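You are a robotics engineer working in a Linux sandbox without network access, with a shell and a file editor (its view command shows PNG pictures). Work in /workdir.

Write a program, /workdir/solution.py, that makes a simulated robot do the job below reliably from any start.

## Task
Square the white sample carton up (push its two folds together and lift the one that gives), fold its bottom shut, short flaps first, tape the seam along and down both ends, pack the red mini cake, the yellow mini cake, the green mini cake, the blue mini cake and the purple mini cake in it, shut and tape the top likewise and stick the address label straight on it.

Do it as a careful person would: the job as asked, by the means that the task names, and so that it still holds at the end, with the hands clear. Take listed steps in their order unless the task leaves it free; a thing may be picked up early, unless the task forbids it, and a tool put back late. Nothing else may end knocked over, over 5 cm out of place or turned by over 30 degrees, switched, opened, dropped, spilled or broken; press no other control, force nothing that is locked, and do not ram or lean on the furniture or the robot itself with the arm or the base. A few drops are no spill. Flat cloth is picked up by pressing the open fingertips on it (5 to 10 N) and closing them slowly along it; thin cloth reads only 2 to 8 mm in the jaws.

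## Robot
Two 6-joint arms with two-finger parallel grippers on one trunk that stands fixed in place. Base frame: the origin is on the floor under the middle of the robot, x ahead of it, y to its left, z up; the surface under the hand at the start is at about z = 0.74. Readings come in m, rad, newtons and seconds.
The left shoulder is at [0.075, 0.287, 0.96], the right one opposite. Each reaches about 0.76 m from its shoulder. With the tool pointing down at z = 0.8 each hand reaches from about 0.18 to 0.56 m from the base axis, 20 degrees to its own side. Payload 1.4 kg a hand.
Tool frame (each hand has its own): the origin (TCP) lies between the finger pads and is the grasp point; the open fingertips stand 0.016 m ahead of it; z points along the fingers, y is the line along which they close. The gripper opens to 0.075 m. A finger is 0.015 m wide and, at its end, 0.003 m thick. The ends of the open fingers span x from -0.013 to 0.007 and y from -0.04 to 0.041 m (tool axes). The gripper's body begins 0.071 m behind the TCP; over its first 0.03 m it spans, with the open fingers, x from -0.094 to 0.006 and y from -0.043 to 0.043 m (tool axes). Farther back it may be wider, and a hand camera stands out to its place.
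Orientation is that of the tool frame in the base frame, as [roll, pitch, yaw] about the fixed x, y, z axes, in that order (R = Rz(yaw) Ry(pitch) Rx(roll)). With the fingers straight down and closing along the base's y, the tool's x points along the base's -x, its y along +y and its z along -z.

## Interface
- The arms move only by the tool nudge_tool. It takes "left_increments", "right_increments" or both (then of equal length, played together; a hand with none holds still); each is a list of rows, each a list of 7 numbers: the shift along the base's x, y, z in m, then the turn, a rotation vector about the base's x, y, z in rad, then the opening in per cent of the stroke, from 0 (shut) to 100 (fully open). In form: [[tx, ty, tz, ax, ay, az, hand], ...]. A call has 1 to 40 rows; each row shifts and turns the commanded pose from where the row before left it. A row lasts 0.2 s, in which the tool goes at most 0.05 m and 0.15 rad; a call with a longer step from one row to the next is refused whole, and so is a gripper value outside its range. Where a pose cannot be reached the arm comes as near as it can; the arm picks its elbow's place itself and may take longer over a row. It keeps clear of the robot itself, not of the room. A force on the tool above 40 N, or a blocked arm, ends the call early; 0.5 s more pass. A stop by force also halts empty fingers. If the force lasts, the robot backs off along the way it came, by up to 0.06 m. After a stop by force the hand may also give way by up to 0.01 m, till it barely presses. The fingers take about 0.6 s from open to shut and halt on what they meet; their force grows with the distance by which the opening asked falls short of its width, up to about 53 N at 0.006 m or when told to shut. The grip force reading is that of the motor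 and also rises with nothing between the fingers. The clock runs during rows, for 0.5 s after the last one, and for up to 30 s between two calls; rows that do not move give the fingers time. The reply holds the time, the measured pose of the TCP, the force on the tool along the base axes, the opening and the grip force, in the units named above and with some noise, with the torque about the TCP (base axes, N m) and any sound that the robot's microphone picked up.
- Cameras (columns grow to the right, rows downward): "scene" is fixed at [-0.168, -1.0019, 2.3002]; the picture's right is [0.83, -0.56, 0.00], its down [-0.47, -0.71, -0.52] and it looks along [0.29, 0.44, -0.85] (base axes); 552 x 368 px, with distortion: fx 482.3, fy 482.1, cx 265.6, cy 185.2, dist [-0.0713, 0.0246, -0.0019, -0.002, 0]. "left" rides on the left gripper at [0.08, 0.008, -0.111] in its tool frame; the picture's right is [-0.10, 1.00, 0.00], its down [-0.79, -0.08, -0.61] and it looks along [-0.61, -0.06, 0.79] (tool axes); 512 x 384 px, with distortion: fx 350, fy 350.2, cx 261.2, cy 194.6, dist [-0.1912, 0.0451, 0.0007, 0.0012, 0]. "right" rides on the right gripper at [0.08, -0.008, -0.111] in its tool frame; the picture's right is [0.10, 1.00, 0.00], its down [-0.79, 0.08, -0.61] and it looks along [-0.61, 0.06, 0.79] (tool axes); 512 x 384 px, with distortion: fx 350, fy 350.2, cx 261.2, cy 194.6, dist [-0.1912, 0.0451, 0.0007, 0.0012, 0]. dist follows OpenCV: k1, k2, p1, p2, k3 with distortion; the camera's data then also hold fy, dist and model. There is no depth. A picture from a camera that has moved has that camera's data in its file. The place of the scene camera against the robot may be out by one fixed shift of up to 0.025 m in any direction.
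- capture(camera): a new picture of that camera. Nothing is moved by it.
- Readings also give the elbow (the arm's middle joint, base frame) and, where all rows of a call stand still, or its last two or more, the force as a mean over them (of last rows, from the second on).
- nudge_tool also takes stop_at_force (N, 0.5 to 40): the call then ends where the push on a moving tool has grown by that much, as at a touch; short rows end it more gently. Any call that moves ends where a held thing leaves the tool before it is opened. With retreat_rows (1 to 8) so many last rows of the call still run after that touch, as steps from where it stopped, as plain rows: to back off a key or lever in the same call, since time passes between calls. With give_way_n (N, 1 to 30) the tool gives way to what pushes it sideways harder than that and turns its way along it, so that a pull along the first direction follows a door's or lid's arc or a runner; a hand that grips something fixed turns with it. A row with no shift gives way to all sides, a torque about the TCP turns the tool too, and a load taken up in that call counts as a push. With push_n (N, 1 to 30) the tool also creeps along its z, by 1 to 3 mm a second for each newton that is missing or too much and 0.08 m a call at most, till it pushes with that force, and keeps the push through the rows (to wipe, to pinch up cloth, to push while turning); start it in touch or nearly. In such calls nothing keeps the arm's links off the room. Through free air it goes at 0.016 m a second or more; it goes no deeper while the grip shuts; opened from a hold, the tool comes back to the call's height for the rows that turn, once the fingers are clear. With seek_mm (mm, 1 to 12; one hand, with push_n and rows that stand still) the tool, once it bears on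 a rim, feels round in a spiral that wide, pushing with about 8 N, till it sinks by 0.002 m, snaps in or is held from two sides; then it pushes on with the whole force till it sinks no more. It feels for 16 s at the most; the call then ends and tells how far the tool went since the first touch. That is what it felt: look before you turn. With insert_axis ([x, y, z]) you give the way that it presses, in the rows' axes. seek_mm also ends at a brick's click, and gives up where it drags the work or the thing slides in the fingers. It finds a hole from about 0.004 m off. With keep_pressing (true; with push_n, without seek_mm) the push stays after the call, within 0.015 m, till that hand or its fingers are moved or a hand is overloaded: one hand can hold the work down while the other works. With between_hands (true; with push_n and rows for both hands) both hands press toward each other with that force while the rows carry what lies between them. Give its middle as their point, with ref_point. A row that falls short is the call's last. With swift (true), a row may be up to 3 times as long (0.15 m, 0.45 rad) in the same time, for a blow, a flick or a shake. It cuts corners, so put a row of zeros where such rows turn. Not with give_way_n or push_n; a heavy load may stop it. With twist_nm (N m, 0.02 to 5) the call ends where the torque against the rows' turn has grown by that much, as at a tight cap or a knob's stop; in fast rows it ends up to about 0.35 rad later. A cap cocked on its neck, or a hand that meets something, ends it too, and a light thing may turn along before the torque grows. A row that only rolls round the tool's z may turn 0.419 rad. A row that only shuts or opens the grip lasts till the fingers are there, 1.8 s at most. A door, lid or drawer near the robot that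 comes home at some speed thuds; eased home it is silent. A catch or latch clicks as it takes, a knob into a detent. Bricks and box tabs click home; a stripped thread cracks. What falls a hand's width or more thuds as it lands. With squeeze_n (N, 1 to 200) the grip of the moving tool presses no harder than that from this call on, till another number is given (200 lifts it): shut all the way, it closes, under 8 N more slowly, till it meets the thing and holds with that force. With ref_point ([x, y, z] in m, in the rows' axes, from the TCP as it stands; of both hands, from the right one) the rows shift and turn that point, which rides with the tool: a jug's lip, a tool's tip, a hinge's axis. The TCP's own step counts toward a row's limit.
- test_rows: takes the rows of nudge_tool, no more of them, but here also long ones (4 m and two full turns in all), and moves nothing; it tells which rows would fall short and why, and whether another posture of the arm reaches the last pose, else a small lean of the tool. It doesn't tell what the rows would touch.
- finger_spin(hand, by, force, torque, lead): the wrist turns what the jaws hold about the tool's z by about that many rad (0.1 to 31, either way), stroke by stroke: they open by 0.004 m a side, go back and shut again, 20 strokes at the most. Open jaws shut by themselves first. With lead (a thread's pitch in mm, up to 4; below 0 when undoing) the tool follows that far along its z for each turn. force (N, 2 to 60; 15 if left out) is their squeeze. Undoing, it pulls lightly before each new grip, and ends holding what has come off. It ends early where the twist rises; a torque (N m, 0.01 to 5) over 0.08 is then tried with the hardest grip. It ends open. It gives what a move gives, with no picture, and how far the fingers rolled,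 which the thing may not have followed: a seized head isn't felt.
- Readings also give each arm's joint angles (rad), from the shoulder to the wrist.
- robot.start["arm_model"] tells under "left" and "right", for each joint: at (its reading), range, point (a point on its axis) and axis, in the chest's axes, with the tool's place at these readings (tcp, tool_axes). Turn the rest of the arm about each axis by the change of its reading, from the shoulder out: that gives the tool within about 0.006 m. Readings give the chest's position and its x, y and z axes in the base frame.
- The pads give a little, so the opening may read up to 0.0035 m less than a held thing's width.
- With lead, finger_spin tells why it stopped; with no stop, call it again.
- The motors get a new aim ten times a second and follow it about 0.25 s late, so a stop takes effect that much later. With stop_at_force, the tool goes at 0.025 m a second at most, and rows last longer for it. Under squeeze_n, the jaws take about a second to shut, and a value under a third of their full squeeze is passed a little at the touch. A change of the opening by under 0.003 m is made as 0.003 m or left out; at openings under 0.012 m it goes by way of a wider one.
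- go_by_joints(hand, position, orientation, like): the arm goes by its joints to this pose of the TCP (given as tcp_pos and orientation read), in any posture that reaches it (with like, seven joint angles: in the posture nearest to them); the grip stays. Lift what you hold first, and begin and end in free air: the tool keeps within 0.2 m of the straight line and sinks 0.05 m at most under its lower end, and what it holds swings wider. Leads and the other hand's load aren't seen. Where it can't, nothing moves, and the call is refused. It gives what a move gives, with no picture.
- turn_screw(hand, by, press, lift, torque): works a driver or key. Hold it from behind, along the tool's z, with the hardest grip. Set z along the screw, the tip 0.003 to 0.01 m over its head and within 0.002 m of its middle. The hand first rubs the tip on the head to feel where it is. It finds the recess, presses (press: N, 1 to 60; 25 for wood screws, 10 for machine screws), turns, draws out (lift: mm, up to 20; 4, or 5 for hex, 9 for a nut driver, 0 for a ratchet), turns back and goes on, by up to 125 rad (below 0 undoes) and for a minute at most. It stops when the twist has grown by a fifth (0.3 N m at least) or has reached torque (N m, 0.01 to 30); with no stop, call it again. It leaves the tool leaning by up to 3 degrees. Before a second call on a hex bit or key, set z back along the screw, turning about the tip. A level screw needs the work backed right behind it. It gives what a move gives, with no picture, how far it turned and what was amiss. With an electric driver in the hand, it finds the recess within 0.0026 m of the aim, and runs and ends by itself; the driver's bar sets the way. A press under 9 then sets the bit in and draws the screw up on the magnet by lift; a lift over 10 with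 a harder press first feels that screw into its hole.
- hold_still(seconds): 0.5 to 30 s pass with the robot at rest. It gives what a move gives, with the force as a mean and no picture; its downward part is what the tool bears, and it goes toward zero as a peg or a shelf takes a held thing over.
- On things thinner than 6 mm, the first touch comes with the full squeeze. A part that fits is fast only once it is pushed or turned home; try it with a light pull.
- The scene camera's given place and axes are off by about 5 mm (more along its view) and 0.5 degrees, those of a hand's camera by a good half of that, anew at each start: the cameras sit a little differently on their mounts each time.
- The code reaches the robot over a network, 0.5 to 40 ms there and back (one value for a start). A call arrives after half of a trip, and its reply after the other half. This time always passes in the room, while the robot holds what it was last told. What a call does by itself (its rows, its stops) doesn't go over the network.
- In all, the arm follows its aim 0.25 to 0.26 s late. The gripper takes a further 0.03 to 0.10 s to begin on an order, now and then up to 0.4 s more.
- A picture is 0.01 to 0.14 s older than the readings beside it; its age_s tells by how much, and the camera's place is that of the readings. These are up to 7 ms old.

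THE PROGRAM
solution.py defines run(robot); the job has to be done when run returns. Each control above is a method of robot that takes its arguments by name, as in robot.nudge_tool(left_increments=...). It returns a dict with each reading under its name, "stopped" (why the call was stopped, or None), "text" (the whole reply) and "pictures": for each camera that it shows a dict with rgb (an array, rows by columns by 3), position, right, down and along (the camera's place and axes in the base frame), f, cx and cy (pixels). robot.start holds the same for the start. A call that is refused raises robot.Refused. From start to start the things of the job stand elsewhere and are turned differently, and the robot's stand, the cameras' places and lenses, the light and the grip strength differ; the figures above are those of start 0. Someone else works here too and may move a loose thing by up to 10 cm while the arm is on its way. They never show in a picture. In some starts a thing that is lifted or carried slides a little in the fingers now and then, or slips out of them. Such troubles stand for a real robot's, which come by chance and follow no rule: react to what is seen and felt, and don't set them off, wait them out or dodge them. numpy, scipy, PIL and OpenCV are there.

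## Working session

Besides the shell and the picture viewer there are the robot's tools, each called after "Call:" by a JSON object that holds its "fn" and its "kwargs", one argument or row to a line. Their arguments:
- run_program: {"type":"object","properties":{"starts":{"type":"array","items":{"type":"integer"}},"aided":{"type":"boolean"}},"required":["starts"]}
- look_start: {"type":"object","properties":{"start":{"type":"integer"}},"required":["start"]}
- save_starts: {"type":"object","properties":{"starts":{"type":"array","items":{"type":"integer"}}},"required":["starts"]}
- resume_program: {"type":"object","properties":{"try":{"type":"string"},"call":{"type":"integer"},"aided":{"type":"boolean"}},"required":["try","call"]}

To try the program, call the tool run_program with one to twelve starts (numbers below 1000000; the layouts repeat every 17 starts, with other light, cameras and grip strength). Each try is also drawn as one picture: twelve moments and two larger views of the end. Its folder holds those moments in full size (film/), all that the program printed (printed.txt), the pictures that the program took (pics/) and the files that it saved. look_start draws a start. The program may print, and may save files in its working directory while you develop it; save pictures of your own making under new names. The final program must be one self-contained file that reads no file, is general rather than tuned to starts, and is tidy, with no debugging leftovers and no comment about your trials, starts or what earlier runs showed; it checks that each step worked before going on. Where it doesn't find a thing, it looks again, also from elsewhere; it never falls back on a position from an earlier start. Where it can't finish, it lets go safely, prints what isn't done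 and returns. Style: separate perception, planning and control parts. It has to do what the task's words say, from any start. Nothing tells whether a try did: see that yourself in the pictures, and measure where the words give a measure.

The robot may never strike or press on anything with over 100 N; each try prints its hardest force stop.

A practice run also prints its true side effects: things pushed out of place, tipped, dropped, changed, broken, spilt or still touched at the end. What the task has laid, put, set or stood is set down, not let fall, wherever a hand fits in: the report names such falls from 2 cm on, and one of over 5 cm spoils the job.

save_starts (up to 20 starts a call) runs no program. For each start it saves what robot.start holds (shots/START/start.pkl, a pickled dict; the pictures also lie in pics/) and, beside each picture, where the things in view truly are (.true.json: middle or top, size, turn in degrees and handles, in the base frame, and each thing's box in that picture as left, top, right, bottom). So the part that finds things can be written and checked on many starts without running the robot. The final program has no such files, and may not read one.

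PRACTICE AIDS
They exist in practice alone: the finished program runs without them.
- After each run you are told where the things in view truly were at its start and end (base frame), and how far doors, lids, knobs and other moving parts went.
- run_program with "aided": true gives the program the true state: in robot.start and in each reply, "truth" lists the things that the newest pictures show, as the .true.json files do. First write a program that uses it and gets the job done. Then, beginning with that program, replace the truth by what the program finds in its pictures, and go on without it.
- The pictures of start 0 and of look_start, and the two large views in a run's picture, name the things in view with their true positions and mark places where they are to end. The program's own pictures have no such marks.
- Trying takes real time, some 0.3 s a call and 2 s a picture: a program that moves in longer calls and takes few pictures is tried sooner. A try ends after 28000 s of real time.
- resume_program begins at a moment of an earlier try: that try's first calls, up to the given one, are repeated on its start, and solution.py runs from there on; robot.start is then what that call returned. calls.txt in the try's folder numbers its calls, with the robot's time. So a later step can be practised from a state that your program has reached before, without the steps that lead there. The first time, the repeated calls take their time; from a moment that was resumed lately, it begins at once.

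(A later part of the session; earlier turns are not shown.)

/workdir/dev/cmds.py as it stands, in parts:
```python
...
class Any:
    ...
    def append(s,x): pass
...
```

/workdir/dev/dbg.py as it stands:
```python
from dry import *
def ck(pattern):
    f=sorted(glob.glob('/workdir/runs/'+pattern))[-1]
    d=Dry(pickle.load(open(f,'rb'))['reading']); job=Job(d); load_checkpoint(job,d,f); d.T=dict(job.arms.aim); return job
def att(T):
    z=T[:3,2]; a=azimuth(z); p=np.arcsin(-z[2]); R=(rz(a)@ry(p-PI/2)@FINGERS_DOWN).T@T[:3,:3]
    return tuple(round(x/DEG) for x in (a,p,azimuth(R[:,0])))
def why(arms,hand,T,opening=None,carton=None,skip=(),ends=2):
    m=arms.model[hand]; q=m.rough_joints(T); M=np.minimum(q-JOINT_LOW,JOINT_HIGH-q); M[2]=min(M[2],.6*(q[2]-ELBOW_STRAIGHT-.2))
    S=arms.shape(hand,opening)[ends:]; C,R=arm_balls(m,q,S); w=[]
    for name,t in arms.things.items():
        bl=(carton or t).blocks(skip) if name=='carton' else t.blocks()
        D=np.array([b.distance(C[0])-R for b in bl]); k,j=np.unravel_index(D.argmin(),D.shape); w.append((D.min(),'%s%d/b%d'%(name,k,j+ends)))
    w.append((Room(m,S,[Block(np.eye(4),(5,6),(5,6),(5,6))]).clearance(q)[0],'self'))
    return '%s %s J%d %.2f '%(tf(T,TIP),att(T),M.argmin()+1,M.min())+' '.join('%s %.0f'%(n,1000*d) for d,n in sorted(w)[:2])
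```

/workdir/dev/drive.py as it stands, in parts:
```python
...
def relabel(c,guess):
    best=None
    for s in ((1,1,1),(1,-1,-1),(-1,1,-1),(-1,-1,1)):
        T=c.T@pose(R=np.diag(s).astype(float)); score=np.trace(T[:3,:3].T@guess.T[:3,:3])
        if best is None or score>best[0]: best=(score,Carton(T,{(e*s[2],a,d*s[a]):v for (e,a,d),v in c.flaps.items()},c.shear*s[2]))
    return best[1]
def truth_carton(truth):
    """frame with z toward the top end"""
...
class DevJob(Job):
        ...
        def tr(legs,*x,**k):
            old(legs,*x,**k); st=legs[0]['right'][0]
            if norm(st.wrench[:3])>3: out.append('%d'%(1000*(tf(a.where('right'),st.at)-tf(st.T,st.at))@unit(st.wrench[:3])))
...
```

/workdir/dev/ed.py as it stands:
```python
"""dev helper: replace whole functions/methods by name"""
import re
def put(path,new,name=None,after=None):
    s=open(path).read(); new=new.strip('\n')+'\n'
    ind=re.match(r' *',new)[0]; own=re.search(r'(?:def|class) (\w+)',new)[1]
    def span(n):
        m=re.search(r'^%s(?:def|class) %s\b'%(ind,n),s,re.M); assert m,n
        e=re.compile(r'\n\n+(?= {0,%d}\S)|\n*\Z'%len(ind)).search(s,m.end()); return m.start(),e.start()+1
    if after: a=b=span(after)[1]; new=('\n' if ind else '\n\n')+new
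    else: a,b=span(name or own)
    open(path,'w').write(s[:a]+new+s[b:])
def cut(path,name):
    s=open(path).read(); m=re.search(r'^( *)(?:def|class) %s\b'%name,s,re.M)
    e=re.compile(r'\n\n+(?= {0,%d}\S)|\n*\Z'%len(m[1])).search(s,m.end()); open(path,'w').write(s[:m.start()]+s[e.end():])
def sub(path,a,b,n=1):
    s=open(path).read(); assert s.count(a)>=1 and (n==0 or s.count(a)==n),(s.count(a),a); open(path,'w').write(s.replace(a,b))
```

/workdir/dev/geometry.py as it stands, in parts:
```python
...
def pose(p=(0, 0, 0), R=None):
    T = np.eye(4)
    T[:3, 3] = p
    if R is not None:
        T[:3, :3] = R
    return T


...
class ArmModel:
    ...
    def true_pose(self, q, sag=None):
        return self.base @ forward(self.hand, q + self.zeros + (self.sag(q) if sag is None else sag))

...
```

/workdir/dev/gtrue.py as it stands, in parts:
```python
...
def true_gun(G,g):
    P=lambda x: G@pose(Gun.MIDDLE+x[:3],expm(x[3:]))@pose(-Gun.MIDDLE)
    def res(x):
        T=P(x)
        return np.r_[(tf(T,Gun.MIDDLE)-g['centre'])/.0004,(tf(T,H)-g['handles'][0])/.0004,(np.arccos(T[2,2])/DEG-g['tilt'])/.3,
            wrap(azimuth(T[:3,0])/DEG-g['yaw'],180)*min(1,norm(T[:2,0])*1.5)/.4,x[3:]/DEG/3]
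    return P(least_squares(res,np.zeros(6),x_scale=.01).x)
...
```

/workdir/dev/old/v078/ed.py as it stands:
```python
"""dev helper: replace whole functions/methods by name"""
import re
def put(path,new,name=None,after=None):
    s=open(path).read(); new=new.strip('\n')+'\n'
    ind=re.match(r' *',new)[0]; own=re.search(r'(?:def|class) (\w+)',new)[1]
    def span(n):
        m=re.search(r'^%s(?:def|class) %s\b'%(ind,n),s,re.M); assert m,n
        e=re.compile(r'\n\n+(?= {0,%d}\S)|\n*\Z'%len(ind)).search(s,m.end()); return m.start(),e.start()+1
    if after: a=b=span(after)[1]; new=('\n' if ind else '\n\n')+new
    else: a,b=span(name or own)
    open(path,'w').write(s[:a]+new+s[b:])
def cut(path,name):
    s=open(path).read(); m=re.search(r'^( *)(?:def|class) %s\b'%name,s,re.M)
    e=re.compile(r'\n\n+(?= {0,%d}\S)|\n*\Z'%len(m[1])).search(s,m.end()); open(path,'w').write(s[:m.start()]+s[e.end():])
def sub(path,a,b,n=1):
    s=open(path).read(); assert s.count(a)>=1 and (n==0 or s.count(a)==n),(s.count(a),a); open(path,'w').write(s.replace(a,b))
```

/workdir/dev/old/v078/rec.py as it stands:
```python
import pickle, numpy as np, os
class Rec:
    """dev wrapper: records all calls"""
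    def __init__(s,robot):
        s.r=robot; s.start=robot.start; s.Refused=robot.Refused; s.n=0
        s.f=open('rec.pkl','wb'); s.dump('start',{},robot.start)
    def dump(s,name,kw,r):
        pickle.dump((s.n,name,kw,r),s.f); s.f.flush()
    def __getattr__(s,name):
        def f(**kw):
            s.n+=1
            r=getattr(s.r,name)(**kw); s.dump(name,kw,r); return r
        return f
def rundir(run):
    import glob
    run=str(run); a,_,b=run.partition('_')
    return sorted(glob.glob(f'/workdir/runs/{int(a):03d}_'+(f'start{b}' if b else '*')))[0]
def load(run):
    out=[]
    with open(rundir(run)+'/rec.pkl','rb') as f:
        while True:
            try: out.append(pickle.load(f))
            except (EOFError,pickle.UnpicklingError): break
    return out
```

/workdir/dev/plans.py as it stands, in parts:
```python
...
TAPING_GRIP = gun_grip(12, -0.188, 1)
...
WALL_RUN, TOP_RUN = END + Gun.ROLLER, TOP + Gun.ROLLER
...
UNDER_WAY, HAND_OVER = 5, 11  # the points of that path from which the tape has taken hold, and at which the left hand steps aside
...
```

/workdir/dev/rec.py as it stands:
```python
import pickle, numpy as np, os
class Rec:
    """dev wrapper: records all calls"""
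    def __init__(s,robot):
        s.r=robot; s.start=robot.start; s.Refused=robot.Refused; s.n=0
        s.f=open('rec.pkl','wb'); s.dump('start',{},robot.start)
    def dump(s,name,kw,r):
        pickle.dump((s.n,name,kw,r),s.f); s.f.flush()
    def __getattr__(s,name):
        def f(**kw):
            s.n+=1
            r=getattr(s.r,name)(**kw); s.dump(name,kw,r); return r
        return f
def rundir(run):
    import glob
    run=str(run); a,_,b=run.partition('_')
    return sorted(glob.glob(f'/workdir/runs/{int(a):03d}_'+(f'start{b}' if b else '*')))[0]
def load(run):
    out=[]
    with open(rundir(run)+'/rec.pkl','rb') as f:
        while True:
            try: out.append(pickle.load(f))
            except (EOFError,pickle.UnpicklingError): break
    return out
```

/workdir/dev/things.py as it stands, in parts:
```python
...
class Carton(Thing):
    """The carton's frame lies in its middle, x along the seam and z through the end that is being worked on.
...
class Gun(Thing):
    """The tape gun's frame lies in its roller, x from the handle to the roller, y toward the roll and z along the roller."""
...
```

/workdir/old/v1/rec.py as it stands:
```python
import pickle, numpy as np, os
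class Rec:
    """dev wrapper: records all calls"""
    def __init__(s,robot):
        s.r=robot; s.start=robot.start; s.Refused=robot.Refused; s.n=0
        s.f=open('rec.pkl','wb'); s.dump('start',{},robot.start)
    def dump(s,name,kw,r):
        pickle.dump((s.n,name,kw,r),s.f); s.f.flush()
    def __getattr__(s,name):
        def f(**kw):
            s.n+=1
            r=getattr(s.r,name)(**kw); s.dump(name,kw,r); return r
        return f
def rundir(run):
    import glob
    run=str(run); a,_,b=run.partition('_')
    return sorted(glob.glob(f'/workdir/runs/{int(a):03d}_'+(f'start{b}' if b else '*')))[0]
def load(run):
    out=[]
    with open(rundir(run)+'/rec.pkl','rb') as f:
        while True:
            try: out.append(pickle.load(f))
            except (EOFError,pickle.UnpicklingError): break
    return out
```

```bash
cd /workdir/dev; export OMP_NUM_THREADS=1 OPENBLAS_NUM_THREADS=1; for s in 257 271 256 260 267; do echo == $s; grep "^BEYOND\|^SIGHT\|^HOLD\|TROUBLE\|^TAPE" /workdir/runs/085_start$s/log.txt | cut -c1-200; done; sed -n '/^ROLLER_DRIFT\|^TAPE_PATH\|^WALL_RUN\|^HAND_OVER/,/^$/p' plans.py; cat glean.py gtrue.py
```

```text
== 257
TROUBLE 101 the carton has not opened < upend:173 square:136 buckle:103 confirm:21
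TROUBLE 143 the carton has not opened < upend:173 square:136 buckle:103 confirm:21
TROUBLE 173 the fingertip has slipped off the fold < upend:173 square:136 buckle:98 on_fold:61 confirm:21
SIGHT 370 [-6.102  0.023  2.573] like 0.99 true [-3.53  -2.241  5.419] gap 0.044
HOLD -5.1
BEYOND 1 2 2 -1 0 0 0 1 1 0 1 1 1 1 2 2
TAPE 1.00 0.048 0.048 True
TROUBLE 449 the carton has not tipped over < turn_over:178 lay_down:168 confirm:21
SIGHT 780 [-6.894  0.004 -1.651] like 0.91 true [-2.831  0.943 -2.055] gap 0.044
HOLD -4.5
BEYOND 5 5 4 32
TROUBLE 797 the tape gun has lost touch with the carton < close:287 tape:90 tape:340 roll:329 confirm:21
TAPE 0.06 0.015 0.015 False
SIGHT 832 [-5.204 -0.017  2.983] like 0.98 true [-3.662  2.621  0.16 ] gap 0.002
HOLD -4.6
BEYOND 6 5 7 0 0 1 2 2 3 1 -1 -1 0 0 0 0
TAPE 1.00 0.048 0.048 True
== 271
SIGHT 275 [  2.586  -0.078 -24.761] like 0.96 true [  3.005  -1.402 -25.151] gap 0.044
HOLD -7.2
BEYOND 2 4 3 0 0 1 3 3 3 2 4 3 4 4 4 4
TAPE 1.00 0.048 0.048 True
TROUBLE 624 there is no room or reach to take the tape gun < close:286 take_gun:228 require:104
SIGHT 675 [-2.308  0.015  3.423] like 0.89 true [-1.32  -1.706  3.277] gap 0.044
HOLD -6.5
BEYOND 3 3 4 37
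TROUBLE 692 the tape gun has lost touch with the carton < close:287 tape:90 tape:340 roll:329 confirm:21
TAPE 0.05 0.015 0.015 False
SIGHT 729 [-4.    -0.084 -7.983] like 0.89 true [-3.561 -0.337 -6.021] gap 0.002
HOLD -5.7
BEYOND 6 5 6 1 0 1 3 4 4 3 -1 0 0 0 -1 0
TAPE 1.00 0.048 0.048 True
== 256
SIGHT 254 [-3.105  0.011  2.236] like 0.95 true [-3.633 -1.784 -0.175] gap 0.042
HOLD -5.8
BEYOND 3 4 4 1 0 2 3 4 3 1 2 1 1 1 1 1
TAPE 1.00 0.048 0.048 True
SIGHT 659 [-3.085 -0.     2.047] like 0.94 true [-4.863 -2.938 -0.729] gap 0.044
HOLD -6.0
BEYOND 3 4 4 2 1 2 5 4 4 3 2 2 2 2 2 2
TAPE 1.00 0.048 0.048 True
== 260
SIGHT 274 [-4.208 -0.079  4.572] like 0.93 true [-6.156  1.069  1.591] gap 0.044
HOLD -4.4
BEYOND 7 7 8 1 0 1 3 4 3 2 -1 -2 0 -1 -1 -1
TAPE 1.01 0.048 0.048 True
SIGHT 634 [-1.294  0.023  2.587] like 0.87 true [-3.579 -1.125  3.334] gap 0.048
HOLD -3.0
BEYOND 6 6 6 2 1 3 4 5 4 3 2 2 2 2 2 2
TAPE 1.00 0.048 0.048 True
== 267
SIGHT 291 [ -3.597  -0.124 -10.156] like 0.94 true [-2.38  -3.16  -7.244] gap 0.046
HOLD -4.6
BEYOND 3 3 3 1 1 2 4 4 4 2 2 1 1 1 1 1
TAPE 1.00 0.048 0.045 True
SIGHT 659 [-3.94  -0.013 -3.447] like 0.91 true [-3.192 -4.778 -0.233] gap 0.046
HOLD -4.3
BEYOND 3 4 4 0 0 1 2 3 2 0 0 0 0 0 0 0
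TAPE 1.00 0.048 0.048 True
WALL_RUN, TOP_RUN = END + Gun.ROLLER, TOP + Gun.ROLLER
TAPE_PATH = [
    # roller x, z; least and most raise of the handle; force along x, z
    (WALL_RUN + 0.035, TOP - 0.04, 100, 135, 0, 0),
    (WALL_RUN + 0.016, TOP - 0.04, 110, 140, 0, 0),
    (WALL_RUN + 0.006, TOP - 0.042, 110, 140, 0, 0),
    (WALL_RUN, TOP - 0.044, 115, 135, -6, 0),
    (WALL_RUN, TOP - 0.03, 115, 135, -6, 1),
    (WALL_RUN, TOP - 0.014, 110, 130, -6, 1),
    (WALL_RUN, TOP - 0.012, 110, 130, -0.7, 1),
    (WALL_RUN, TOP_RUN + 0.001, 105, 120, 0, 1),
    (END - 0.006, TOP_RUN + 0.003, 95, 110, -0.5, 0),
    (END - 0.011, TOP_RUN, 90, 105, -0.5, -8),
    (END - 0.05, TOP_RUN, 80, 100, -1, -10),
    (0.03, TOP_RUN, 80, 100, -1, -11),
    (-0.02, TOP_RUN, 70, 95, -1, -11),
    (-0.065, TOP_RUN, 60, 90, -1, -11),
    (-0.092, TOP_RUN, 50, 75, -1, -9),
    (-END + 0.015, TOP_RUN, 45, 60, -0.5, -8),
    (-END + 0.011, TOP_RUN, 35, 50, -0.5, -1),
    (-WALL_RUN - 0.006, TOP_RUN, 30, 40, -1, 0),
    (-WALL_RUN - 0.006, TOP - 0.004, 25, 35, -0.5, -0.5),
    (-WALL_RUN - 0.003, TOP - 0.013, 25, 35, 0, -0.7),
    (-WALL_RUN, TOP - 0.014, 25, 35, 6, -0.7),
    (-WALL_RUN, TOP - 0.03, 25, 30, 6, -0.7),
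    (-WALL_RUN, TOP - 0.04, 25, 30, 6, -0.7),
    (-WALL_RUN, TOP - 0.046, 25, 30, 6, -0.7)]
UNDER_WAY, HAND_OVER = 5, 11  # the points of that path from which the tape has taken hold, and at which the left hand steps aside
HOLDING_FORCE = 17
GRIP_GIVE, ROLLER_DRIFT = 0.004, 0.004  # how far the gun gives way upward and sideways as it presses on the top

"""glean.py RUN_S... : true lateral offset (mm) / lean (deg) / height error of the roller in each tape pass"""
from drive import *
from rec import load, rundir
from scipy.optimize import least_squares
H=vec(-.2352,.032,0)
for run in sys.argv[1:]:
    d=pickle.load(open(sorted(glob.glob(rundir(run)+'/ck_*.pkl'))[-1],'rb')); m=d['arms']['model']['right']; m.load=(Gun.MASS,tf(inv(TAPING_GRIP),Gun.CENTRE)); tr={}; out=[]; last=0
    for n,name,kw,r in load(run):
        now={t['name'].replace('white sample ','').replace('carton ',''):t for t in r.get('truth',[])}; tr.update(now)
        g=now.get('red tape gun')
        if name!='nudge_tool' or 'right_increments' not in kw or 'left_increments' not in kw or not g or abs(g['tilt']-90)>15: continue
        c=relabel(truth_carton({**{k:t for k,t in tr.items() if k=='left wall' and not any(f in now for f in('left wall','right wall'))},**now})[0],Carton(pose(R=rz(-1))))
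        G=m.true_pose(np.delete(r['right_joint angles'],2))@inv(TAPING_GRIP)
        def res(x):
            T=G@pose(Gun.MIDDLE+x[:3],expm(x[3:]))@pose(-Gun.MIDDLE)
            return np.r_[(tf(T,Gun.MIDDLE)-g['centre'])/.0004,(tf(T,H)-g['handles'][0])/.0004,(np.arccos(T[2,2])/DEG-g['tilt'])/.3,
                wrap(azimuth(T[:3,0])/DEG-g['yaw'],180)*min(1,norm(T[:2,0])*1.5)/.4,x[3:]/DEG/3]
        x=least_squares(res,np.zeros(6),x_scale=.01).x; T=inv(c.T)@G@pose(Gun.MIDDLE+x[:3],expm(x[3:]))@pose(-Gun.MIDDLE); E=inv(c.T)@G
        if n>last+12: out.append([n]); 
        last=n; out[-1].append('%d/%.0f/%d%s'%(round(T[1,3]*1000),np.arcsin(T[2,2])/DEG if abs(T[2,0])>.7 else np.arcsin(T[0,2])/DEG,round((T-E)[2,3]*1000),'*'*('rip' in str(r.get('heard')))))
    for o in out: print(run,o[0],*[o[1+k] for k in (3,4,9,10,11,12,13,14,20,21,23) if 1+k<len(o)],sep='\t')
"""gtrue.py RUN_S A B: roller in the true carton's frame: true | by the arm model ; carton pose"""
from drive import *
from rec import load, rundir
from scipy.optimize import least_squares
H=vec(-.2352,.032,0)
def true_gun(G,g):
    P=lambda x: G@pose(Gun.MIDDLE+x[:3],expm(x[3:]))@pose(-Gun.MIDDLE)
    def res(x):
        T=P(x)
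        return np.r_[(tf(T,Gun.MIDDLE)-g['centre'])/.0004,(tf(T,H)-g['handles'][0])/.0004,(np.arccos(T[2,2])/DEG-g['tilt'])/.3,
            wrap(azimuth(T[:3,0])/DEG-g['yaw'],180)*min(1,norm(T[:2,0])*1.5)/.4,x[3:]/DEG/3]
    return P(least_squares(res,np.zeros(6),x_scale=.01).x)
if __name__=='__main__':
    run,a,b=sys.argv[1],int(sys.argv[2]),int(sys.argv[3])
    d=pickle.load(open(sorted(glob.glob(rundir(run)+'/ck_*.pkl'))[-1],'rb')); m=d['arms']['model']['right']; m.load=(Gun.MASS,tf(inv(TAPING_GRIP),Gun.CENTRE)); tr={}
    sees=sorted((int(f.split('see_')[1].split('_')[0]),f) for f in glob.glob(rundir(run)+'/see_*.pkl')); est=pickle.load(open([f for n,f in sees if n<=a or n==sees[0][0]][-1],'rb'))['things']['carton']
    f=lambda v:' '.join('%4d'%round(1000*x) for x in v)
    for n,name,kw,r in load(run):
        now={t['name'].replace('white sample ','').replace('carton ',''):t for t in r.get('truth',[])}; tr.update(now)
        g=now.get('red tape gun')
        if not a<=n<=b or not g: continue
        c=relabel(truth_carton({**{k:t for k,t in tr.items() if k=='left wall' and not any(f in now for f in('left wall','right wall'))},**now})[0],Carton(pose(R=rz(-1))))
        G=m.true_pose(np.delete(r['right_joint angles'],2))@inv(TAPING_GRIP); T=true_gun(G,g)
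        print(n,'true',f((inv(c.T)@T)[:3,3]),'| believed',f((inv(est.T)@G)[:3,3]),'| gun err',f(c.T[:3,:3].T@(T-G)[:3,3]),'| carton err',f(c.T[:3,:3].T@(c.T-est.T)[:3,3]),'%.1f'%(difference(est.T,c.T)[5]/DEG),r.get('heard') or '')
```

```bash
cd /workdir/dev; export OMP_NUM_THREADS=1 OPENBLAS_NUM_THREADS=1; ./py gtrue.py 85_257 786 798; echo; ./py gtrue.py 85_271 681 693; echo; ./py gtrue.py 85_256 666 680; echo;  ./py gtrue.py 85_257 377 390
```

```text
786 true  175    1  143 | believed  174    0  140 | gun err    1    4    3 | carton err    0    3    0 -0.3 
787 true  168    3   13 | believed  168    0   10 | gun err    0    5    3 | carton err    0    3    0 -0.3 
788 true  168    2   13 | believed  167    0   10 | gun err    1    4    3 | carton err    0    3    0 -0.3 
789 true  146   -4   -4 | believed  146   -4   -5 | gun err    0    2    2 | carton err    0    3    0 -0.3 
790 true  141   -3    4 | believed  139   -2    2 | gun err    1    1    2 | carton err    0    3    0 -0.3 
791 true  133   -1    6 | believed  127   -3    4 | gun err    6    3    2 | carton err    0    3    0 -0.3 rip
792 true  133   -1   16 | believed  127   -3   15 | gun err    6    3    1 | carton err    0    3    0 -0.3 rip
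793 true  133    0   31 | believed  127   -1   30 | gun err    6    3    1 | carton err    0    3    0 -0.3 
794 true  135    3   39 | believed  131    1   39 | gun err    4    4    1 | carton err    0    3    0 -0.3 
795 true  136    0   62 | believed  135    0   62 | gun err    1    2    1 | carton err    0    3    0 -0.3 
796 true  121   -1   63 | believed  116   -3   63 | gun err    5    3    1 | carton err    0    3    0 -0.3 
797 true  135  -22   24 | believed  130  -21   23 | gun err    5    1    1 | carton err    0    3    0 -0.3 rip
Traceback (most recent call last):
  File "/workdir/dev/gtrue.py", line 23, in <module>
    G=m.true_pose(np.delete(r['right_joint angles'],2))@inv(TAPING_GRIP); T=true_gun(G,g)
                            ~^^^^^^^^^^^^^^^^^^^^^^
KeyError: 'right_joint angles'

681 true  167   -9  142 | believed  168   -5  141 | gun err   -1   -5    1 | carton err   -1    0    0 -0.4 
682 true  165    0   13 | believed  168   -2   16 | gun err   -3    1   -3 | carton err   -1    0    0 -0.4 
683 true  165    0   13 | believed  168   -2   16 | gun err   -3    1   -3 | carton err   -1    0    0 -0.4 
684 true  142   -3   -7 | believed  144   -2   -2 | gun err   -3   -2   -4 | carton err   -1    0    0 -0.4 
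685 true  137    4    2 | believed  140    3    7 | gun err   -3    0   -5 | carton err   -1    0    0 -0.4 
686 true  135    4    2 | believed  131    3    8 | gun err    4    0   -6 | carton err   -1    0    0 -0.4 rip
687 true  134    2   11 | believed  130    2   17 | gun err    3   -1   -6 | carton err   -1    0    0 -0.4 
688 true  134    3   29 | believed  130    3   35 | gun err    3   -1   -6 | carton err   -1    0    0 -0.4 rip
689 true  135    9   37 | believed  133    8   44 | gun err    1    0   -7 | carton err   -1    0    0 -0.4 
690 true  132    7   63 | believed  132    5   69 | gun err   -1    1   -6 | carton err   -1    0    0 -0.4 
691 true  125    7   61 | believed  122    5   66 | gun err    2    0   -5 | carton err   -1    0    0 -0.4 
692 true  134  -15   17 | believed  130  -15   23 | gun err    4   -1   -5 | carton err   -1    0    0 -0.4 rip
Traceback (most recent call last):
  File "/workdir/dev/gtrue.py", line 23, in <module>
    G=m.true_pose(np.delete(r['right_joint angles'],2))@inv(TAPING_GRIP); T=true_gun(G,g)
                            ~^^^^^^^^^^^^^^^^^^^^^^
KeyError: 'right_joint angles'

666 true  168    7   19 | believed  169    6   14 | gun err    0   -2    6 | carton err    0   -3    0 -0.2 
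667 true  168    7   19 | believed  170    5   15 | gun err   -1   -1    5 | carton err    0   -3    0 -0.2 
668 true  148   -2    0 | believed  148   -1   -4 | gun err    0   -3    4 | carton err    0   -3    0 -0.2 
669 true  141   -1    9 | believed  140    1    4 | gun err    1   -4    5 | carton err    0   -3    0 -0.2 
670 true  135   -1   11 | believed  130    0    8 | gun err    5   -4    3 | carton err    0   -3    0 -0.2 rip
671 true  135    4   20 | believed  129    3   18 | gun err    6   -2    3 | carton err    0   -3    0 -0.2 rip
672 true  134    3   39 | believed  130    3   36 | gun err    4   -3    3 | carton err    0   -3    0 -0.2 rip
673 true  134    5   44 | believed  132    5   39 | gun err    1   -3    5 | carton err    0   -3    0 -0.2 
674 true  136    5   70 | believed  135    4   66 | gun err    0   -3    5 | carton err    0   -3    0 -0.2 
675 true  111   -1   66 | believed  111   -1   63 | gun err    0   -3    4 | carton err    0   -3    0 -0.2 
676 true  107   -2   65 | believed  108   -1   59 | gun err   -1   -3    7 | carton err    0   -3    0 -0.2 rip
677 true   86    4   65 | believed   84    5   58 | gun err    1   -4    7 | carton err    0   -3    0 -0.2 rip
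678 true   38    0   65 | believed   35   -1   58 | gun err    2   -2    7 | carton err    0   -3    0 -0.2 rip, rip
679 true   36    0   65 | believed   35   -1   58 | gun err    1   -1    7 | carton err    0   -3    0 -0.2 
680 true   37    1   65 | believed   34   -1   58 | gun err    2   -1    7 | carton err    0   -3    0 -0.1 

377 true  168   -1   16 | believed  170    3   12 | gun err    1    1    3 | carton err    3    2    0 0.6 
378 true  148   -3    0 | believed  149    1   -2 | gun err    2    0    2 | carton err    3    2    0 0.6 
379 true  137   -2    5 | believed  138    1    2 | gun err    2    0    3 | carton err    3    2    0 0.6 
380 true  134   -5    5 | believed  131    1    3 | gun err    6   -2    2 | carton err    3    2    0 0.6 rip
381 true  134   -3   16 | believed  130    2   15 | gun err    7   -1    1 | carton err    3    2    0 0.6 rip
382 true  134   -3   32 | believed  130    3   30 | gun err    7   -2    1 | carton err    3    2    0 0.6 
383 true  133    2   44 | believed  133    6   41 | gun err    3    0    2 | carton err    3    2    0 0.6 rip
384 true  132    0   62 | believed  131    4   60 | gun err    3    0    1 | carton err    3    2    0 0.6 
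385 true  114   -2   65 | believed  113    2   63 | gun err    3   -1    2 | carton err    3    2    0 0.6 
386 true  111   -2   65 | believed  111    2   60 | gun err    3   -1    4 | carton err    3    2    0 0.6 rip
387 true   78    0   65 | believed   77    3   59 | gun err    4    0    5 | carton err    3    2    0 0.6 rip
388 true   34   -3   65 | believed   32   -1   58 | gun err    4    1    6 | carton err    3    2    0 0.6 rip
389 true   34   -3   65 | believed   32   -2   58 | gun err    4    1    6 | carton err    3    2    0 0.6 
390 true   34   -3   65 | believed   32   -2   58 | gun err    4    1    6 | carton err    3    2    0 0.6 
```

```bash
cd /workdir/dev; export OMP_NUM_THREADS=1 OPENBLAS_NUM_THREADS=1; cat > gedge.py <<'E'
"""gedge.py RUN_S... : true roller x,z (mm) round the carton's edges in each tape pass"""
from drive import *
from rec import load, rundir
from gtrue import true_gun
K=eval(os.environ.get('K','(3,5,7,8,9,14,15,16,17,18,19,20,23)'))
for run in sys.argv[1:]:
    try: d=pickle.load(open(sorted(glob.glob(rundir(run)+'/ck_*.pkl'))[-1],'rb'))
    except Exception: continue
    m=d['arms']['model']['right']; m.load=(Gun.MASS,tf(inv(TAPING_GRIP),Gun.CENTRE)); tr={}; out=[]; last=0
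    for n,name,kw,r in load(run):
        now={t['name'].replace('white sample ','').replace('carton ',''):t for t in r.get('truth',[])}; tr.update(now)
        g=now.get('red tape gun')
        if name!='nudge_tool' or 'right_increments' not in kw or 'left_increments' not in kw or not g or abs(g['tilt']-90)>15: continue
        c=relabel(truth_carton({**{k:t for k,t in tr.items() if k=='left wall' and not any(f in now for f in('left wall','right wall'))},**now})[0],Carton(pose(R=rz(-1))))
        G=m.true_pose(np.delete(r['right_joint angles'],2))@inv(TAPING_GRIP); T=inv(c.T)@true_gun(G,g)
        if n>last+12: out.append([n])
        last=n; out[-1].append('%4d,%-3d'%(round(T[0,3]*1000),round(T[2,3]*1000)))
    for o in out: print('%7s'%run,o[0],*[o[1+k] for k in K if 1+k<len(o)])
E
./py gedge.py 73_143 73_148 74_141 74_151 78_147 81_149 82_150 82_163 83_201 83_209 83_222 85_256 85_257 85_260 85_267 85_271; grep -n "^END\|^TOP\|END, TOP" things.py; sed -n '/^def plan_taping/,/^def plan_hold/p' plans.py
```

```text
 73_143 247  135,8    134,44   133,68   114,70   111,65  -100,63  -110,63  -124,64  -147,64  -143,53  -137,42  -137,41  -137,8  
 73_143 646  135,6    136,42   130,68   107,66   106,66  -102,65  -112,64  -124,63  -151,62  -146,49  -138,40  -138,38  -138,6  
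 73_143 724  134,5    135,43   135,72   108,66   107,65  -101,64  -111,63  -123,63  -144,57  -140,50  -138,37  -138,36  -137,4  
 73_148 288  134,9    135,46   127,69   110,73   108,66  -101,64  -114,63  -124,65  -148,70  -147,58  -142,48  -102,63 
 73_148 361  135,10   134,40   132,69   115,72   113,65   -99,64  -111,64  -120,64  -145,68  -141,59  -137,45  -136,46  -137,9  
 73_148 769  134,10   133,45   133,74   109,67   109,65  -102,64  -114,63  -123,64  -144,70  -144,57  -139,44  -137,41  -138,10 
 74_141 280  135,8    134,45   132,67   112,71   112,65  -102,63  -115,64  -126,61  -151,60  -147,51  -140,39  -137,38  -137,5  
 74_141 661  133,9    133,47   135,70   115,68   110,66   -97,63  -111,63  -125,63  -147,59  -144,49  -138,38  -137,37  -138,3  
 74_151 258  134,5    133,46   130,67   111,68   108,66  -104,64  -116,64  -130,57  -150,61  -150,50  -145,40  -138,40  -137,4  
 74_151 597  135,5    135,46   132,72   110,67   109,64  -102,64  -112,63  -129,59  -150,64  -147,51  -140,40  -137,41  -137,3  
 78_147 279  135,5    134,42   124,71   105,68   104,65  -108,64  -137,27 
 78_147 345  134,6    135,41   127,70   107,69   104,65  -102,64  -137,48  -125,62 
 78_147 412  134,8    133,46   126,69   108,69   105,65  -103,64  -116,64  -135,65  -155,63  -148,47  -142,37  -137,37  -137,4  
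 78_147 772  135,5    133,45   132,66   110,67   109,65  -103,64  -115,63  -126,61  -149,63  -146,49  -139,39  -137,37  -137,3  
 81_149 263  134,17   135,48   137,69   106,65   105,65   -91,64  -103,63  -117,63  -150,52  -143,48  -136,38  -136,37  -136,6  
 82_150 256  134,7    134,37   131,68   109,68   106,66   -96,65  -106,64  -122,64  -152,60  -145,48  -140,40  -139,37  -137,8  
 82_150 637  135,8    134,41   136,67   107,66   105,65   -93,64  -102,64  -118,64  -149,61  -145,48  -137,40  -137,40  -138,5  
 82_163 300  136,10   135,39   141,65   116,66   112,65   -89,64  -101,63  -116,63  -146,60  -140,49  -138,39  -138,40  -137,7  
 82_163 656  134,7    135,35   138,66   110,65   108,65   -85,64  -103,63  -118,63  -149,56  -143,48  -138,37  -137,39  -136,6  
 83_201 267  134,5    133,35   134,66   111,65   109,66   -95,64  -105,64  -117,63  -148,58  -141,46  -138,38  -137,38  -137,7  
 83_201 655  134,5    135,33   136,65   111,65   107,66   -90,64  -104,63  -114,63  -146,54  -140,46  -138,34  -137,34  -138,4  
 83_209 286  133,12   133,40   136,66   110,65   109,65   -93,64  -104,64  -116,64  -144,62  -140,51  -137,40  -137,37  -137,7  
 83_209 655  135,7    133,35   138,68   113,65   110,65   -90,64   -99,64  -111,63  -140,57  -138,46  -137,36  -137,35  -136,4  
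 83_222 243  134,12   135,36   141,70   112,66   111,65   -93,64  -105,63  -116,64  -146,64  -142,51  -137,39  -137,38  -137,5  
 83_222 654  135,11   135,36   139,71   106,66   106,64   -97,64  -106,64  -119,64  -147,62  -146,48  -138,41  -136,40  -138,4  
 85_256 262  134,10   135,36   130,70   110,67   108,65   -97,64  -105,64  -114,63  -145,61  -143,47  -137,39  -138,37  -138,5  
 85_256 667  135,11   134,39   136,70   111,66   107,65   -96,64  -107,63  -115,63  -147,60  -143,48  -137,39  -138,38  -137,5  
 85_257 377  134,5    134,32   132,62   114,65   111,65   -92,64  -105,63  -115,64  -146,57  -141,47  -137,34  -138,34  -136,5  
 85_257 788  133,6    133,31   136,62   121,63   135,24 
 85_257 840  134,8    134,36   139,63   116,65   110,66   -88,64  -100,64  -114,64  -140,57  -140,49  -138,38  -137,39  -137,6  
 85_260 282  133,11   134,38   139,65   115,68   114,66   -91,65  -101,64  -113,63  -145,61  -138,50  -138,37  -138,38  -137,7  
 85_260 642  134,11   134,39   137,67   113,66   113,65   -91,64  -102,63  -116,64  -143,65  -142,50  -137,39  -137,37  -138,5  
 85_267 299  134,6    135,38   130,67   108,68   108,65   -99,64  -109,63  -113,64  -144,59  -141,52  -137,42  -138,38  -138,6  
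 85_267 666  134,10   134,35   132,70   106,66   107,65   -98,64  -107,63  -109,63  -140,58  -139,47  -136,39  -136,35  -138,2  
 85_271 281  135,11   134,36   127,61   107,66   105,65   -99,64  -108,63  -119,63  -149,59  -143,51  -137,39  -137,38  -137,5  
 85_271 683  135,2    134,29   132,63   125,61   134,17 
 85_271 737  135,8    134,35   133,70   109,65   108,64   -98,64  -104,63  -110,64  -144,61  -141,48  -137,39  -137,38  -137,6  
9:END, TOP, FLOOR = (LENGTH + CARD) / 2, (HEIGHT + CARD) / 2, (CARD - SHORT_HEIGHT) / 2
def plan_taping(arms, carton, grip):
    """The raise of the gun's handle (degrees) at each point of the tape's path."""
    raises = np.arange(25, 140, 5)
    merits = []
    for x, z, least, most, _, _ in TAPE_PATH:
        row = arms.merits("right", [gun_upright(carton, x, z, raised) @ grip for raised in raises], 0.022, ("carton", "gun"), ends=0)
        merits.append([np.where((raises >= least) & (raises <= most), np.minimum(row, 0.25) - 0.0005 * np.abs(raises - (least + most) / 2), -1)])
    _, chosen, merit = roomiest(np.array(merits), 6)
    require(merit, "tape the seam")
    return raises[chosen]


def plan_hold(arms, carton, steps):
```

```bash
cd /workdir/dev; export OMP_NUM_THREADS=1 OPENBLAS_NUM_THREADS=1; cat > /tmp/x.py <<'E'
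from ed import *
P='/workdir/dev/plans.py'
sub(P,'''    (WALL_RUN, TOP - 0.03, 115, 135, -6, 1),
    (WALL_RUN, TOP - 0.014, 110, 130, -6, 1),
    (WALL_RUN, TOP - 0.012, 110, 130, -0.7, 1),
    (WALL_RUN, TOP_RUN + 0.001, 105, 120, 0, 1),
    (END - 0.006, TOP_RUN + 0.003, 95, 110, -0.5, 0),
    (END - 0.011, TOP_RUN, 90, 105, -0.5, -8),
''','''    (WALL_RUN, TOP - 0.028, 115, 135, -6, 1),
    (WALL_RUN, TOP - 0.012, 110, 130, -6, 1),
    (WALL_RUN, TOP - 0.009, 110, 130, -0.7, 1),
    (WALL_RUN, TOP_RUN + 0.007, 105, 120, 0, 1),
    (END - 0.007, TOP_RUN + 0.007, 95, 110, -0.5, 0),
    (END - 0.012, TOP_RUN + 0.003, 90, 105, -0.5, 0),
    (END - 0.012, TOP_RUN, 90, 105, -0.5, -8),
''',1)
sub(P,'UNDER_WAY, HAND_OVER = 5, 11','UNDER_WAY, HAND_OVER = 5, 12',1)
E
./py /tmp/x.py; sed -i 's/(3,5,7,8,9,14,15,16,17,18,19,20,23)/(3,5,7,8,9,10,15,16,17,18,19,20,21,24)/' gedge.py; sed -i 's/(3,4,9,10,11,12,13,14,20,21,23)/(3,4,10,11,12,13,14,15,21,22,24)/' glean.py; cat ltrace.py; sed -n '/^def plan_lay_down/,/^def plan_spread/p' plans.py; grep "^SEE" /workdir/runs/085_start257/log.txt | awk '$2>405 && $2<490' | cut -c1-220
```

```text
"""ltrace.py RUN_S... : lay-downs: per call tip angle of carton / slide of its foot / fingertip y on the top; attitude"""
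from drive import *
from rec import load, rundir
from dbg import att
for run in sys.argv[1:]:
    d=pickle.load(open(sorted(glob.glob(rundir(run)+'/ck_*.pkl'))[-1],'rb')); m=d['arms']['model']['right']; tr={}
    ends=[int(l.split()[1]) for l in open(rundir(run)+'/log.txt') if l.startswith('SEE') and 'lay_down' in l]; out={e:[] for e in ends}; f0={}
    for n,name,kw,r in load(run):
        now={t['name'].replace('white sample ','').replace('carton ',''):t for t in r.get('truth',[])}; tr.update(now)
        e=[e for e in ends if e-20<n<e]
        if not e or name!='nudge_tool' or 'left_increments' in kw: continue
        c=truth_carton({**{k:t for k,t in tr.items() if k=='left wall' and not any(f in now for f in('left wall','right wall'))},**now})[0]
        c=relabel(c,Carton(pose(R=rz(-1.4)@rx(-.7)))); T=m.true_pose(np.delete(r['right_joint angles'],2)); p=tf(inv(c.T),tf(T,TIP))
        if abs(p[2]-TOP)>.02: continue
        foot=c.at(0,(WIDTH+CARD)/2,-HEIGHT/2-FLAP); f0.setdefault(e[0],foot); R=c.T[:3,:3].T@T[:3,:3]
        out[e[0]].append('%d/%d/%d(%.2f %.2f %.2f)'%(np.arccos(min(1,c.T[2,2]))/DEG,1000*(foot-f0[e[0]])[0],1000*p[1],*R[2]))
    for e in ends: print(run,e,*out[e][-6:])
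def plan_lay_down(arms, carton):
    """The right fingertip presses beside the far top edge of the upside-down carton, tips it beyond its balance and lets it down
    by sliding up its face. Returns the path, its merit and the lying carton."""
    foot, spot = vec(0, (WIDTH + CARD) / 2, -HEIGHT / 2 - FLAP), vec(0, 0.066, TOP)
    cartons = [carton.moved_to(carton.T @ placed(rx(-tip * DEG), foot, foot)) for tip in (0, 12, 24, 35, 46, 56, 64, 90)]
    points = [c.at(*spot) for c in cartons[:5]]
    poses = poses_at(points + [points[-1] + rise * EZ for rise in (0.03, 0.06, 0.11)], ATTITUDES)
    merits = [np.min([arms.merits("right", row, 0, ("carton",), c.blocks(), ends=6), -ATTITUDES[:, :, 2] @ c.T[:3, 2] - upright,
                      0.45 - (upright > 0) * np.abs(ATTITUDES[:, :, 0] @ c.T[:3, 2])], 0)
              for row, c, upright in zip(poses, cartons, (0.65, 0.6, 0.5, 0.3, 0.1, -1, -1, -1))]
    return (*smoothest(poses, merits), cartons[-1].other_end())


def plan_turning_site(arms, carton):
    """The upside-down carton at the nearest place where it can be laid down and then stood on its bottom."""
    def turning(site):
        _, merit, lying_down = plan_lay_down(arms, site)
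        return min(merit, plan_stand_up(arms, lying_down, stand, TOP)[2]) if merit > -0.04 else merit

    stand = standing_site(arms, STANDING_YAW)
    sites = [carton.moved_to(pose((x, y, carton.T[2, 3]), rz(yaw * DEG)))
             for x in np.arange(0.33, 0.47, 0.025) for y in np.arange(-0.36, -0.2, 0.03) for yaw in (-70, -82, -94)]
    tests = (lambda site: room_for(arms, np.concatenate([site.points(), site.points() + 0.19 * site.T[:3, 1]])), turning)
    return first_fit(carton, sites, tests, "turn the carton over")


def flap_grips(key, leans=(0,)):
    """Pinches of a flap's free edge in the flap's frame, by (manner, slant along the edge)."""
    half = (WIDTH, LENGTH)[key[1]] / 2 - 0.025
    return np.array([[placed(ry(lean * DEG) @ frame(vec(0, np.sin(slant), -np.cos(slant)), y=flip * EX), TIP, (0, side, 0.06))
                      for slant in np.arange(-80, 81, 10) * DEG] for side in np.linspace(-half, half, 7) for flip in (1, -1) for lean in leans])


def pinch_merits(arms, hand, key, grips, cartons, loose):
    """Merits of pinches for holding a flap in all these states of the carton, and for coming and going in the loose ones."""
    return np.min([arms.merits(hand, c.flap(key) @ grips, 0.004, ("carton",), c.blocks((key,))) for c in cartons] +
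                  [arms.merits(hand, c.flap(key) @ shift @ grips, PINCH_OPENING, ("carton",), c.blocks((key,)), ends=0)
                   for c in loose for shift in (np.eye(4), OFF_FLAP)] +
                  [arms.merits(hand, loose[0].flap(key) @ grips, 0.004, ("carton",), loose[0].blocks(), ends=12)], 0)


def plan_spread(arms, carton, site, angle):
SEE 420 tape at [ 0.448 -0.22   0.877] yaw -55.9 z[0. 0. 1.] shear 0.0 LRNF 90 90 90 90 / 0 0 0 0 off 0 -2 0.8 like 0.80 ERR -3 -1 0.2 z0 sh-0.6 fl 0 0 -0 -0
SEE 431 drag at [ 0.378 -0.246  0.877] yaw -70.0 z[0. 0. 1.] shear 0.0 LRNF 90 90 90 90 / 0 0 0 0 off -2 -6 -0.0 like 0.77 ERR -1 1 -1.0 z0 sh-0.6 fl 0 0 -0 -0
SEE 449 lay_down at [ 0.355 -0.259  0.877] yaw -68.1 z[0. 0. 1.] shear 0.0 LRNF 90 90 90 90 / 0 0 0 0 off -187 -73 1.5 like 0.78 ERR -2 -0 -0.5 z0 sh-0.6 fl 0 0 -0 -0
SEE 464 recover at [ 0.355 -0.258  0.877] yaw -67.3 z[0. 0. 1.] shear 0.0 LRNF 90 90 90 90 / 0 0 0 0 off -0 1 0.8 like 0.79 ERR -2 1 0.2 z0 sh-0.6 fl 0 0 -0 -0
SEE 481 lay_down at [ 0.463 -0.211  0.828] yaw -53.2 z[-0.8 -0.6  0. ] shear -1.3 LRNF 0 8 2 0 / 90 90 90 90 off -53 -20 14.1 like 0.99 ERR -2 -2 -0.3 z0 sh-0.7 fl 0 8 -2 -1
```

```bash
cd /workdir/dev; export OMP_NUM_THREADS=1 OPENBLAS_NUM_THREADS=1; ./py ltrace.py 74_141 74_151 78_147 82_150 82_163 83_201 83_209 83_222 85_256 85_257 85_260 85_267 85_271; for r in 074_start141 074_start151 078_start147 082_start150 082_start163 083_start201 083_start209 083_start222 085_start256 085_start260 085_start267 085_start271; do grep "^SEE.*lay_down" /workdir/runs/$r/log.txt | cut -c1-150; done
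```

```text
74_141 357 1/0/71(-0.12 -0.11 -0.99) 1/0/67(-0.12 -0.09 -0.99) 11/0/68(-0.08 -0.31 -0.95) 24/0/66(-0.14 -0.62 -0.77) 34/0/68(-0.09 -0.75 -0.65) 45/0/67(-0.05 -0.87 -0.50)
74_151 329 0/0/66(-0.11 0.14 -0.98) 0/0/64(-0.11 0.13 -0.98) 0/0/59(-0.11 0.11 -0.99) 10/5/60(-0.07 0.31 -0.95) 24/4/60(-0.01 0.53 -0.85) 35/4/60(0.04 0.67 -0.74)
78_147 480 0/0/65(-0.04 -0.17 -0.98) 0/0/64(-0.04 -0.17 -0.99) 0/0/60(-0.05 -0.15 -0.99) 10/5/60(-0.08 -0.33 -0.94) 24/5/59(-0.10 -0.56 -0.82) 35/5/59(-0.12 -0.71 -0.70)
82_150 322 1/0/61(-0.12 0.10 -0.99) 9/4/61(-0.06 0.28 -0.96) 22/4/61(0.02 0.49 -0.87) 35/-1/64(-0.01 0.77 -0.64) 46/-7/63(0.04 0.86 -0.50) 89/-79/-161(0.31 0.87 0.38)
82_163 371 0/0/61(-0.04 -0.18 -0.98) 0/0/61(-0.04 -0.17 -0.98) 0/0/55(-0.05 -0.14 -0.99) 10/5/55(-0.07 -0.33 -0.94) 24/5/56(-0.09 -0.56 -0.82) 35/4/57(-0.10 -0.71 -0.70)
83_201 336 1/0/64(-0.12 0.09 -0.99) 7/4/65(-0.07 0.25 -0.97) 22/4/64(-0.09 0.60 -0.80) 33/3/65(-0.03 0.74 -0.67) 45/-3/65(0.02 0.86 -0.51) 89/-74/-161(0.24 0.88 0.42)
83_209 354 0/0/71(-0.05 -0.17 -0.98) 0/0/69(-0.04 -0.16 -0.99) 0/0/65(-0.05 -0.14 -0.99) 11/2/65(-0.06 -0.35 -0.93) 24/2/65(-0.07 -0.55 -0.83) 37/1/63(-0.14 -0.79 -0.59)
83_222 320 1/0/67(-0.11 0.10 -0.99) 1/0/65(-0.12 0.10 -0.99) 10/4/65(-0.07 0.31 -0.95) 22/3/64(-0.11 0.61 -0.78) 33/3/65(-0.05 0.75 -0.66) 47/-9/63(0.02 0.87 -0.49)
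85_256 341 1/0/67(-0.11 -0.11 -0.99) 1/0/66(-0.11 -0.11 -0.99) 1/0/60(-0.12 -0.09 -0.99) 9/3/61(-0.08 -0.30 -0.95) 23/3/61(-0.11 -0.62 -0.77) 34/3/60(-0.06 -0.77 -0.63)
85_257 449 0/0/65(-0.11 0.14 -0.98) 0/0/66(-0.11 0.14 -0.98) 0/0/64(-0.11 0.13 -0.99) 0/1/60(-0.12 0.12 -0.99) 9/6/60(-0.08 0.29 -0.95) 24/5/60(-0.02 0.52 -0.86)
85_257 481 0/0/64(-0.04 -0.18 -0.98) 0/0/64(-0.04 -0.17 -0.98) 0/0/58(-0.05 -0.15 -0.99) 12/3/58(-0.08 -0.38 -0.92) 25/3/59(-0.10 -0.57 -0.82) 35/2/58(-0.11 -0.71 -0.69)
85_260 351 1/0/72(-0.11 -0.11 -0.99) 1/0/66(-0.11 -0.09 -0.99) 10/2/67(-0.09 -0.29 -0.95) 23/2/67(-0.07 -0.51 -0.86) 34/2/70(-0.12 -0.77 -0.63) 45/-5/67(-0.19 -0.85 -0.50)
85_267 371 0/0/70(-0.05 -0.17 -0.99) 0/1/68(-0.05 -0.16 -0.99) 10/5/69(-0.05 -0.35 -0.94) 23/4/69(-0.05 -0.56 -0.83) 35/3/68(-0.04 -0.71 -0.70) 66/-38/16(-0.08 -0.97 -0.23)
85_271 352 1/0/64(-0.12 -0.11 -0.99) 1/0/60(-0.12 -0.09 -0.99) 9/2/61(-0.05 -0.29 -0.96) 22/2/61(-0.07 -0.60 -0.80) 34/1/62(0.00 -0.75 -0.66) 94/-107/-54(0.25 -0.95 0.18)
SEE 357 lay_down at [ 0.582 -0.214  0.829] yaw -89.8 z[-1. -0.  0.] shear 0.0 LRNF 2 0 0 2 / 90 90 90 90 off 22 7 3.4 like 0.97 ERR 4 3 0.0 z0 sh-0.1 
SEE 329 lay_down at [ 0.444 -0.236  0.828] yaw -80.3 z[-0.99 -0.17  0.  ] shear -1.3 LRNF 0 4 2 0 / 90 90 90 90 off -48 -25 -12.2 like 0.98 ERR -2 -2 
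SEE 480 lay_down at [ 0.489 -0.223  0.829] yaw -59.7 z[-0.86 -0.5   0.  ] shear 0.0 LRNF 0 0 2 0 / 90 90 90 90 off -47 -14 7.6 like 0.97 ERR -0 2 0.7 
SEE 322 lay_down at [ 0.553 -0.341  0.829] yaw -82.0 z[-0.99 -0.14  0.  ] shear 0.0 LRNF -6 0 6 4 / 90 90 90 90 off -27 -7 -2.3 like 0.95 ERR -4 1 -0.
SEE 371 lay_down at [ 0.486 -0.231  0.829] yaw -57.4 z[-0.84 -0.54  0.  ] shear 0.0 LRNF 0 4 0 0 / 90 90 90 90 off -54 -16 11.8 like 0.98 ERR -4 -3 -0
SEE 336 lay_down at [ 0.563 -0.29   0.828] yaw -86.6 z[-1.   -0.06  0.  ] shear 1.3 LRNF -2 0 2 0 / 90 90 90 90 off -20 -3 -4.6 like 0.98 ERR -1 2 0.3
SEE 354 lay_down at [ 0.509 -0.196  0.829] yaw -84.1 z[-0.99 -0.1   0.  ] shear 0.0 LRNF 2 0 0 4 / 90 90 90 90 off -47 4 3.4 like 0.96 ERR 3 1 -0.1 z0
SEE 320 lay_down at [ 0.585 -0.301  0.828] yaw -79.3 z[-0.98 -0.19  0.  ] shear -1.3 LRNF -2 0 4 0 / 90 90 90 90 off 9 4 3.8 like 0.95 ERR -0 2 -0.2 z
SEE 341 lay_down at [ 0.488 -0.217  0.829] yaw -73.8 z[-0.96 -0.28  0.  ] shear 0.0 LRNF 2 2 6 0 / 90 90 90 90 off -64 16 21.0 like 0.97 ERR 1 1 0.0 z
SEE 351 lay_down at [ 0.554 -0.199  0.828] yaw -89.8 z[-1. -0.  0.] shear -1.3 LRNF -2 0 4 0 / 90 90 90 90 off 5 -2 -2.3 like 0.96 ERR 2 2 0.6 z0 sh-1
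SEE 371 lay_down at [ 0.461 -0.288  0.829] yaw -78.7 z[-0.98 -0.2   0.  ] shear 0.0 LRNF -2 0 0 2 / 90 90 90 90 off -68 -0 11.8 like 0.97 ERR 4 2 0.6 
SEE 352 lay_down at [ 0.495 -0.199  0.829] yaw -91.3 z[-1.    0.02  0.  ] shear 0.0 LRNF 2 0 -2 4 / 90 90 90 90 off -53 -1 -3.8 like 0.97 ERR 1 -1 -0.
```

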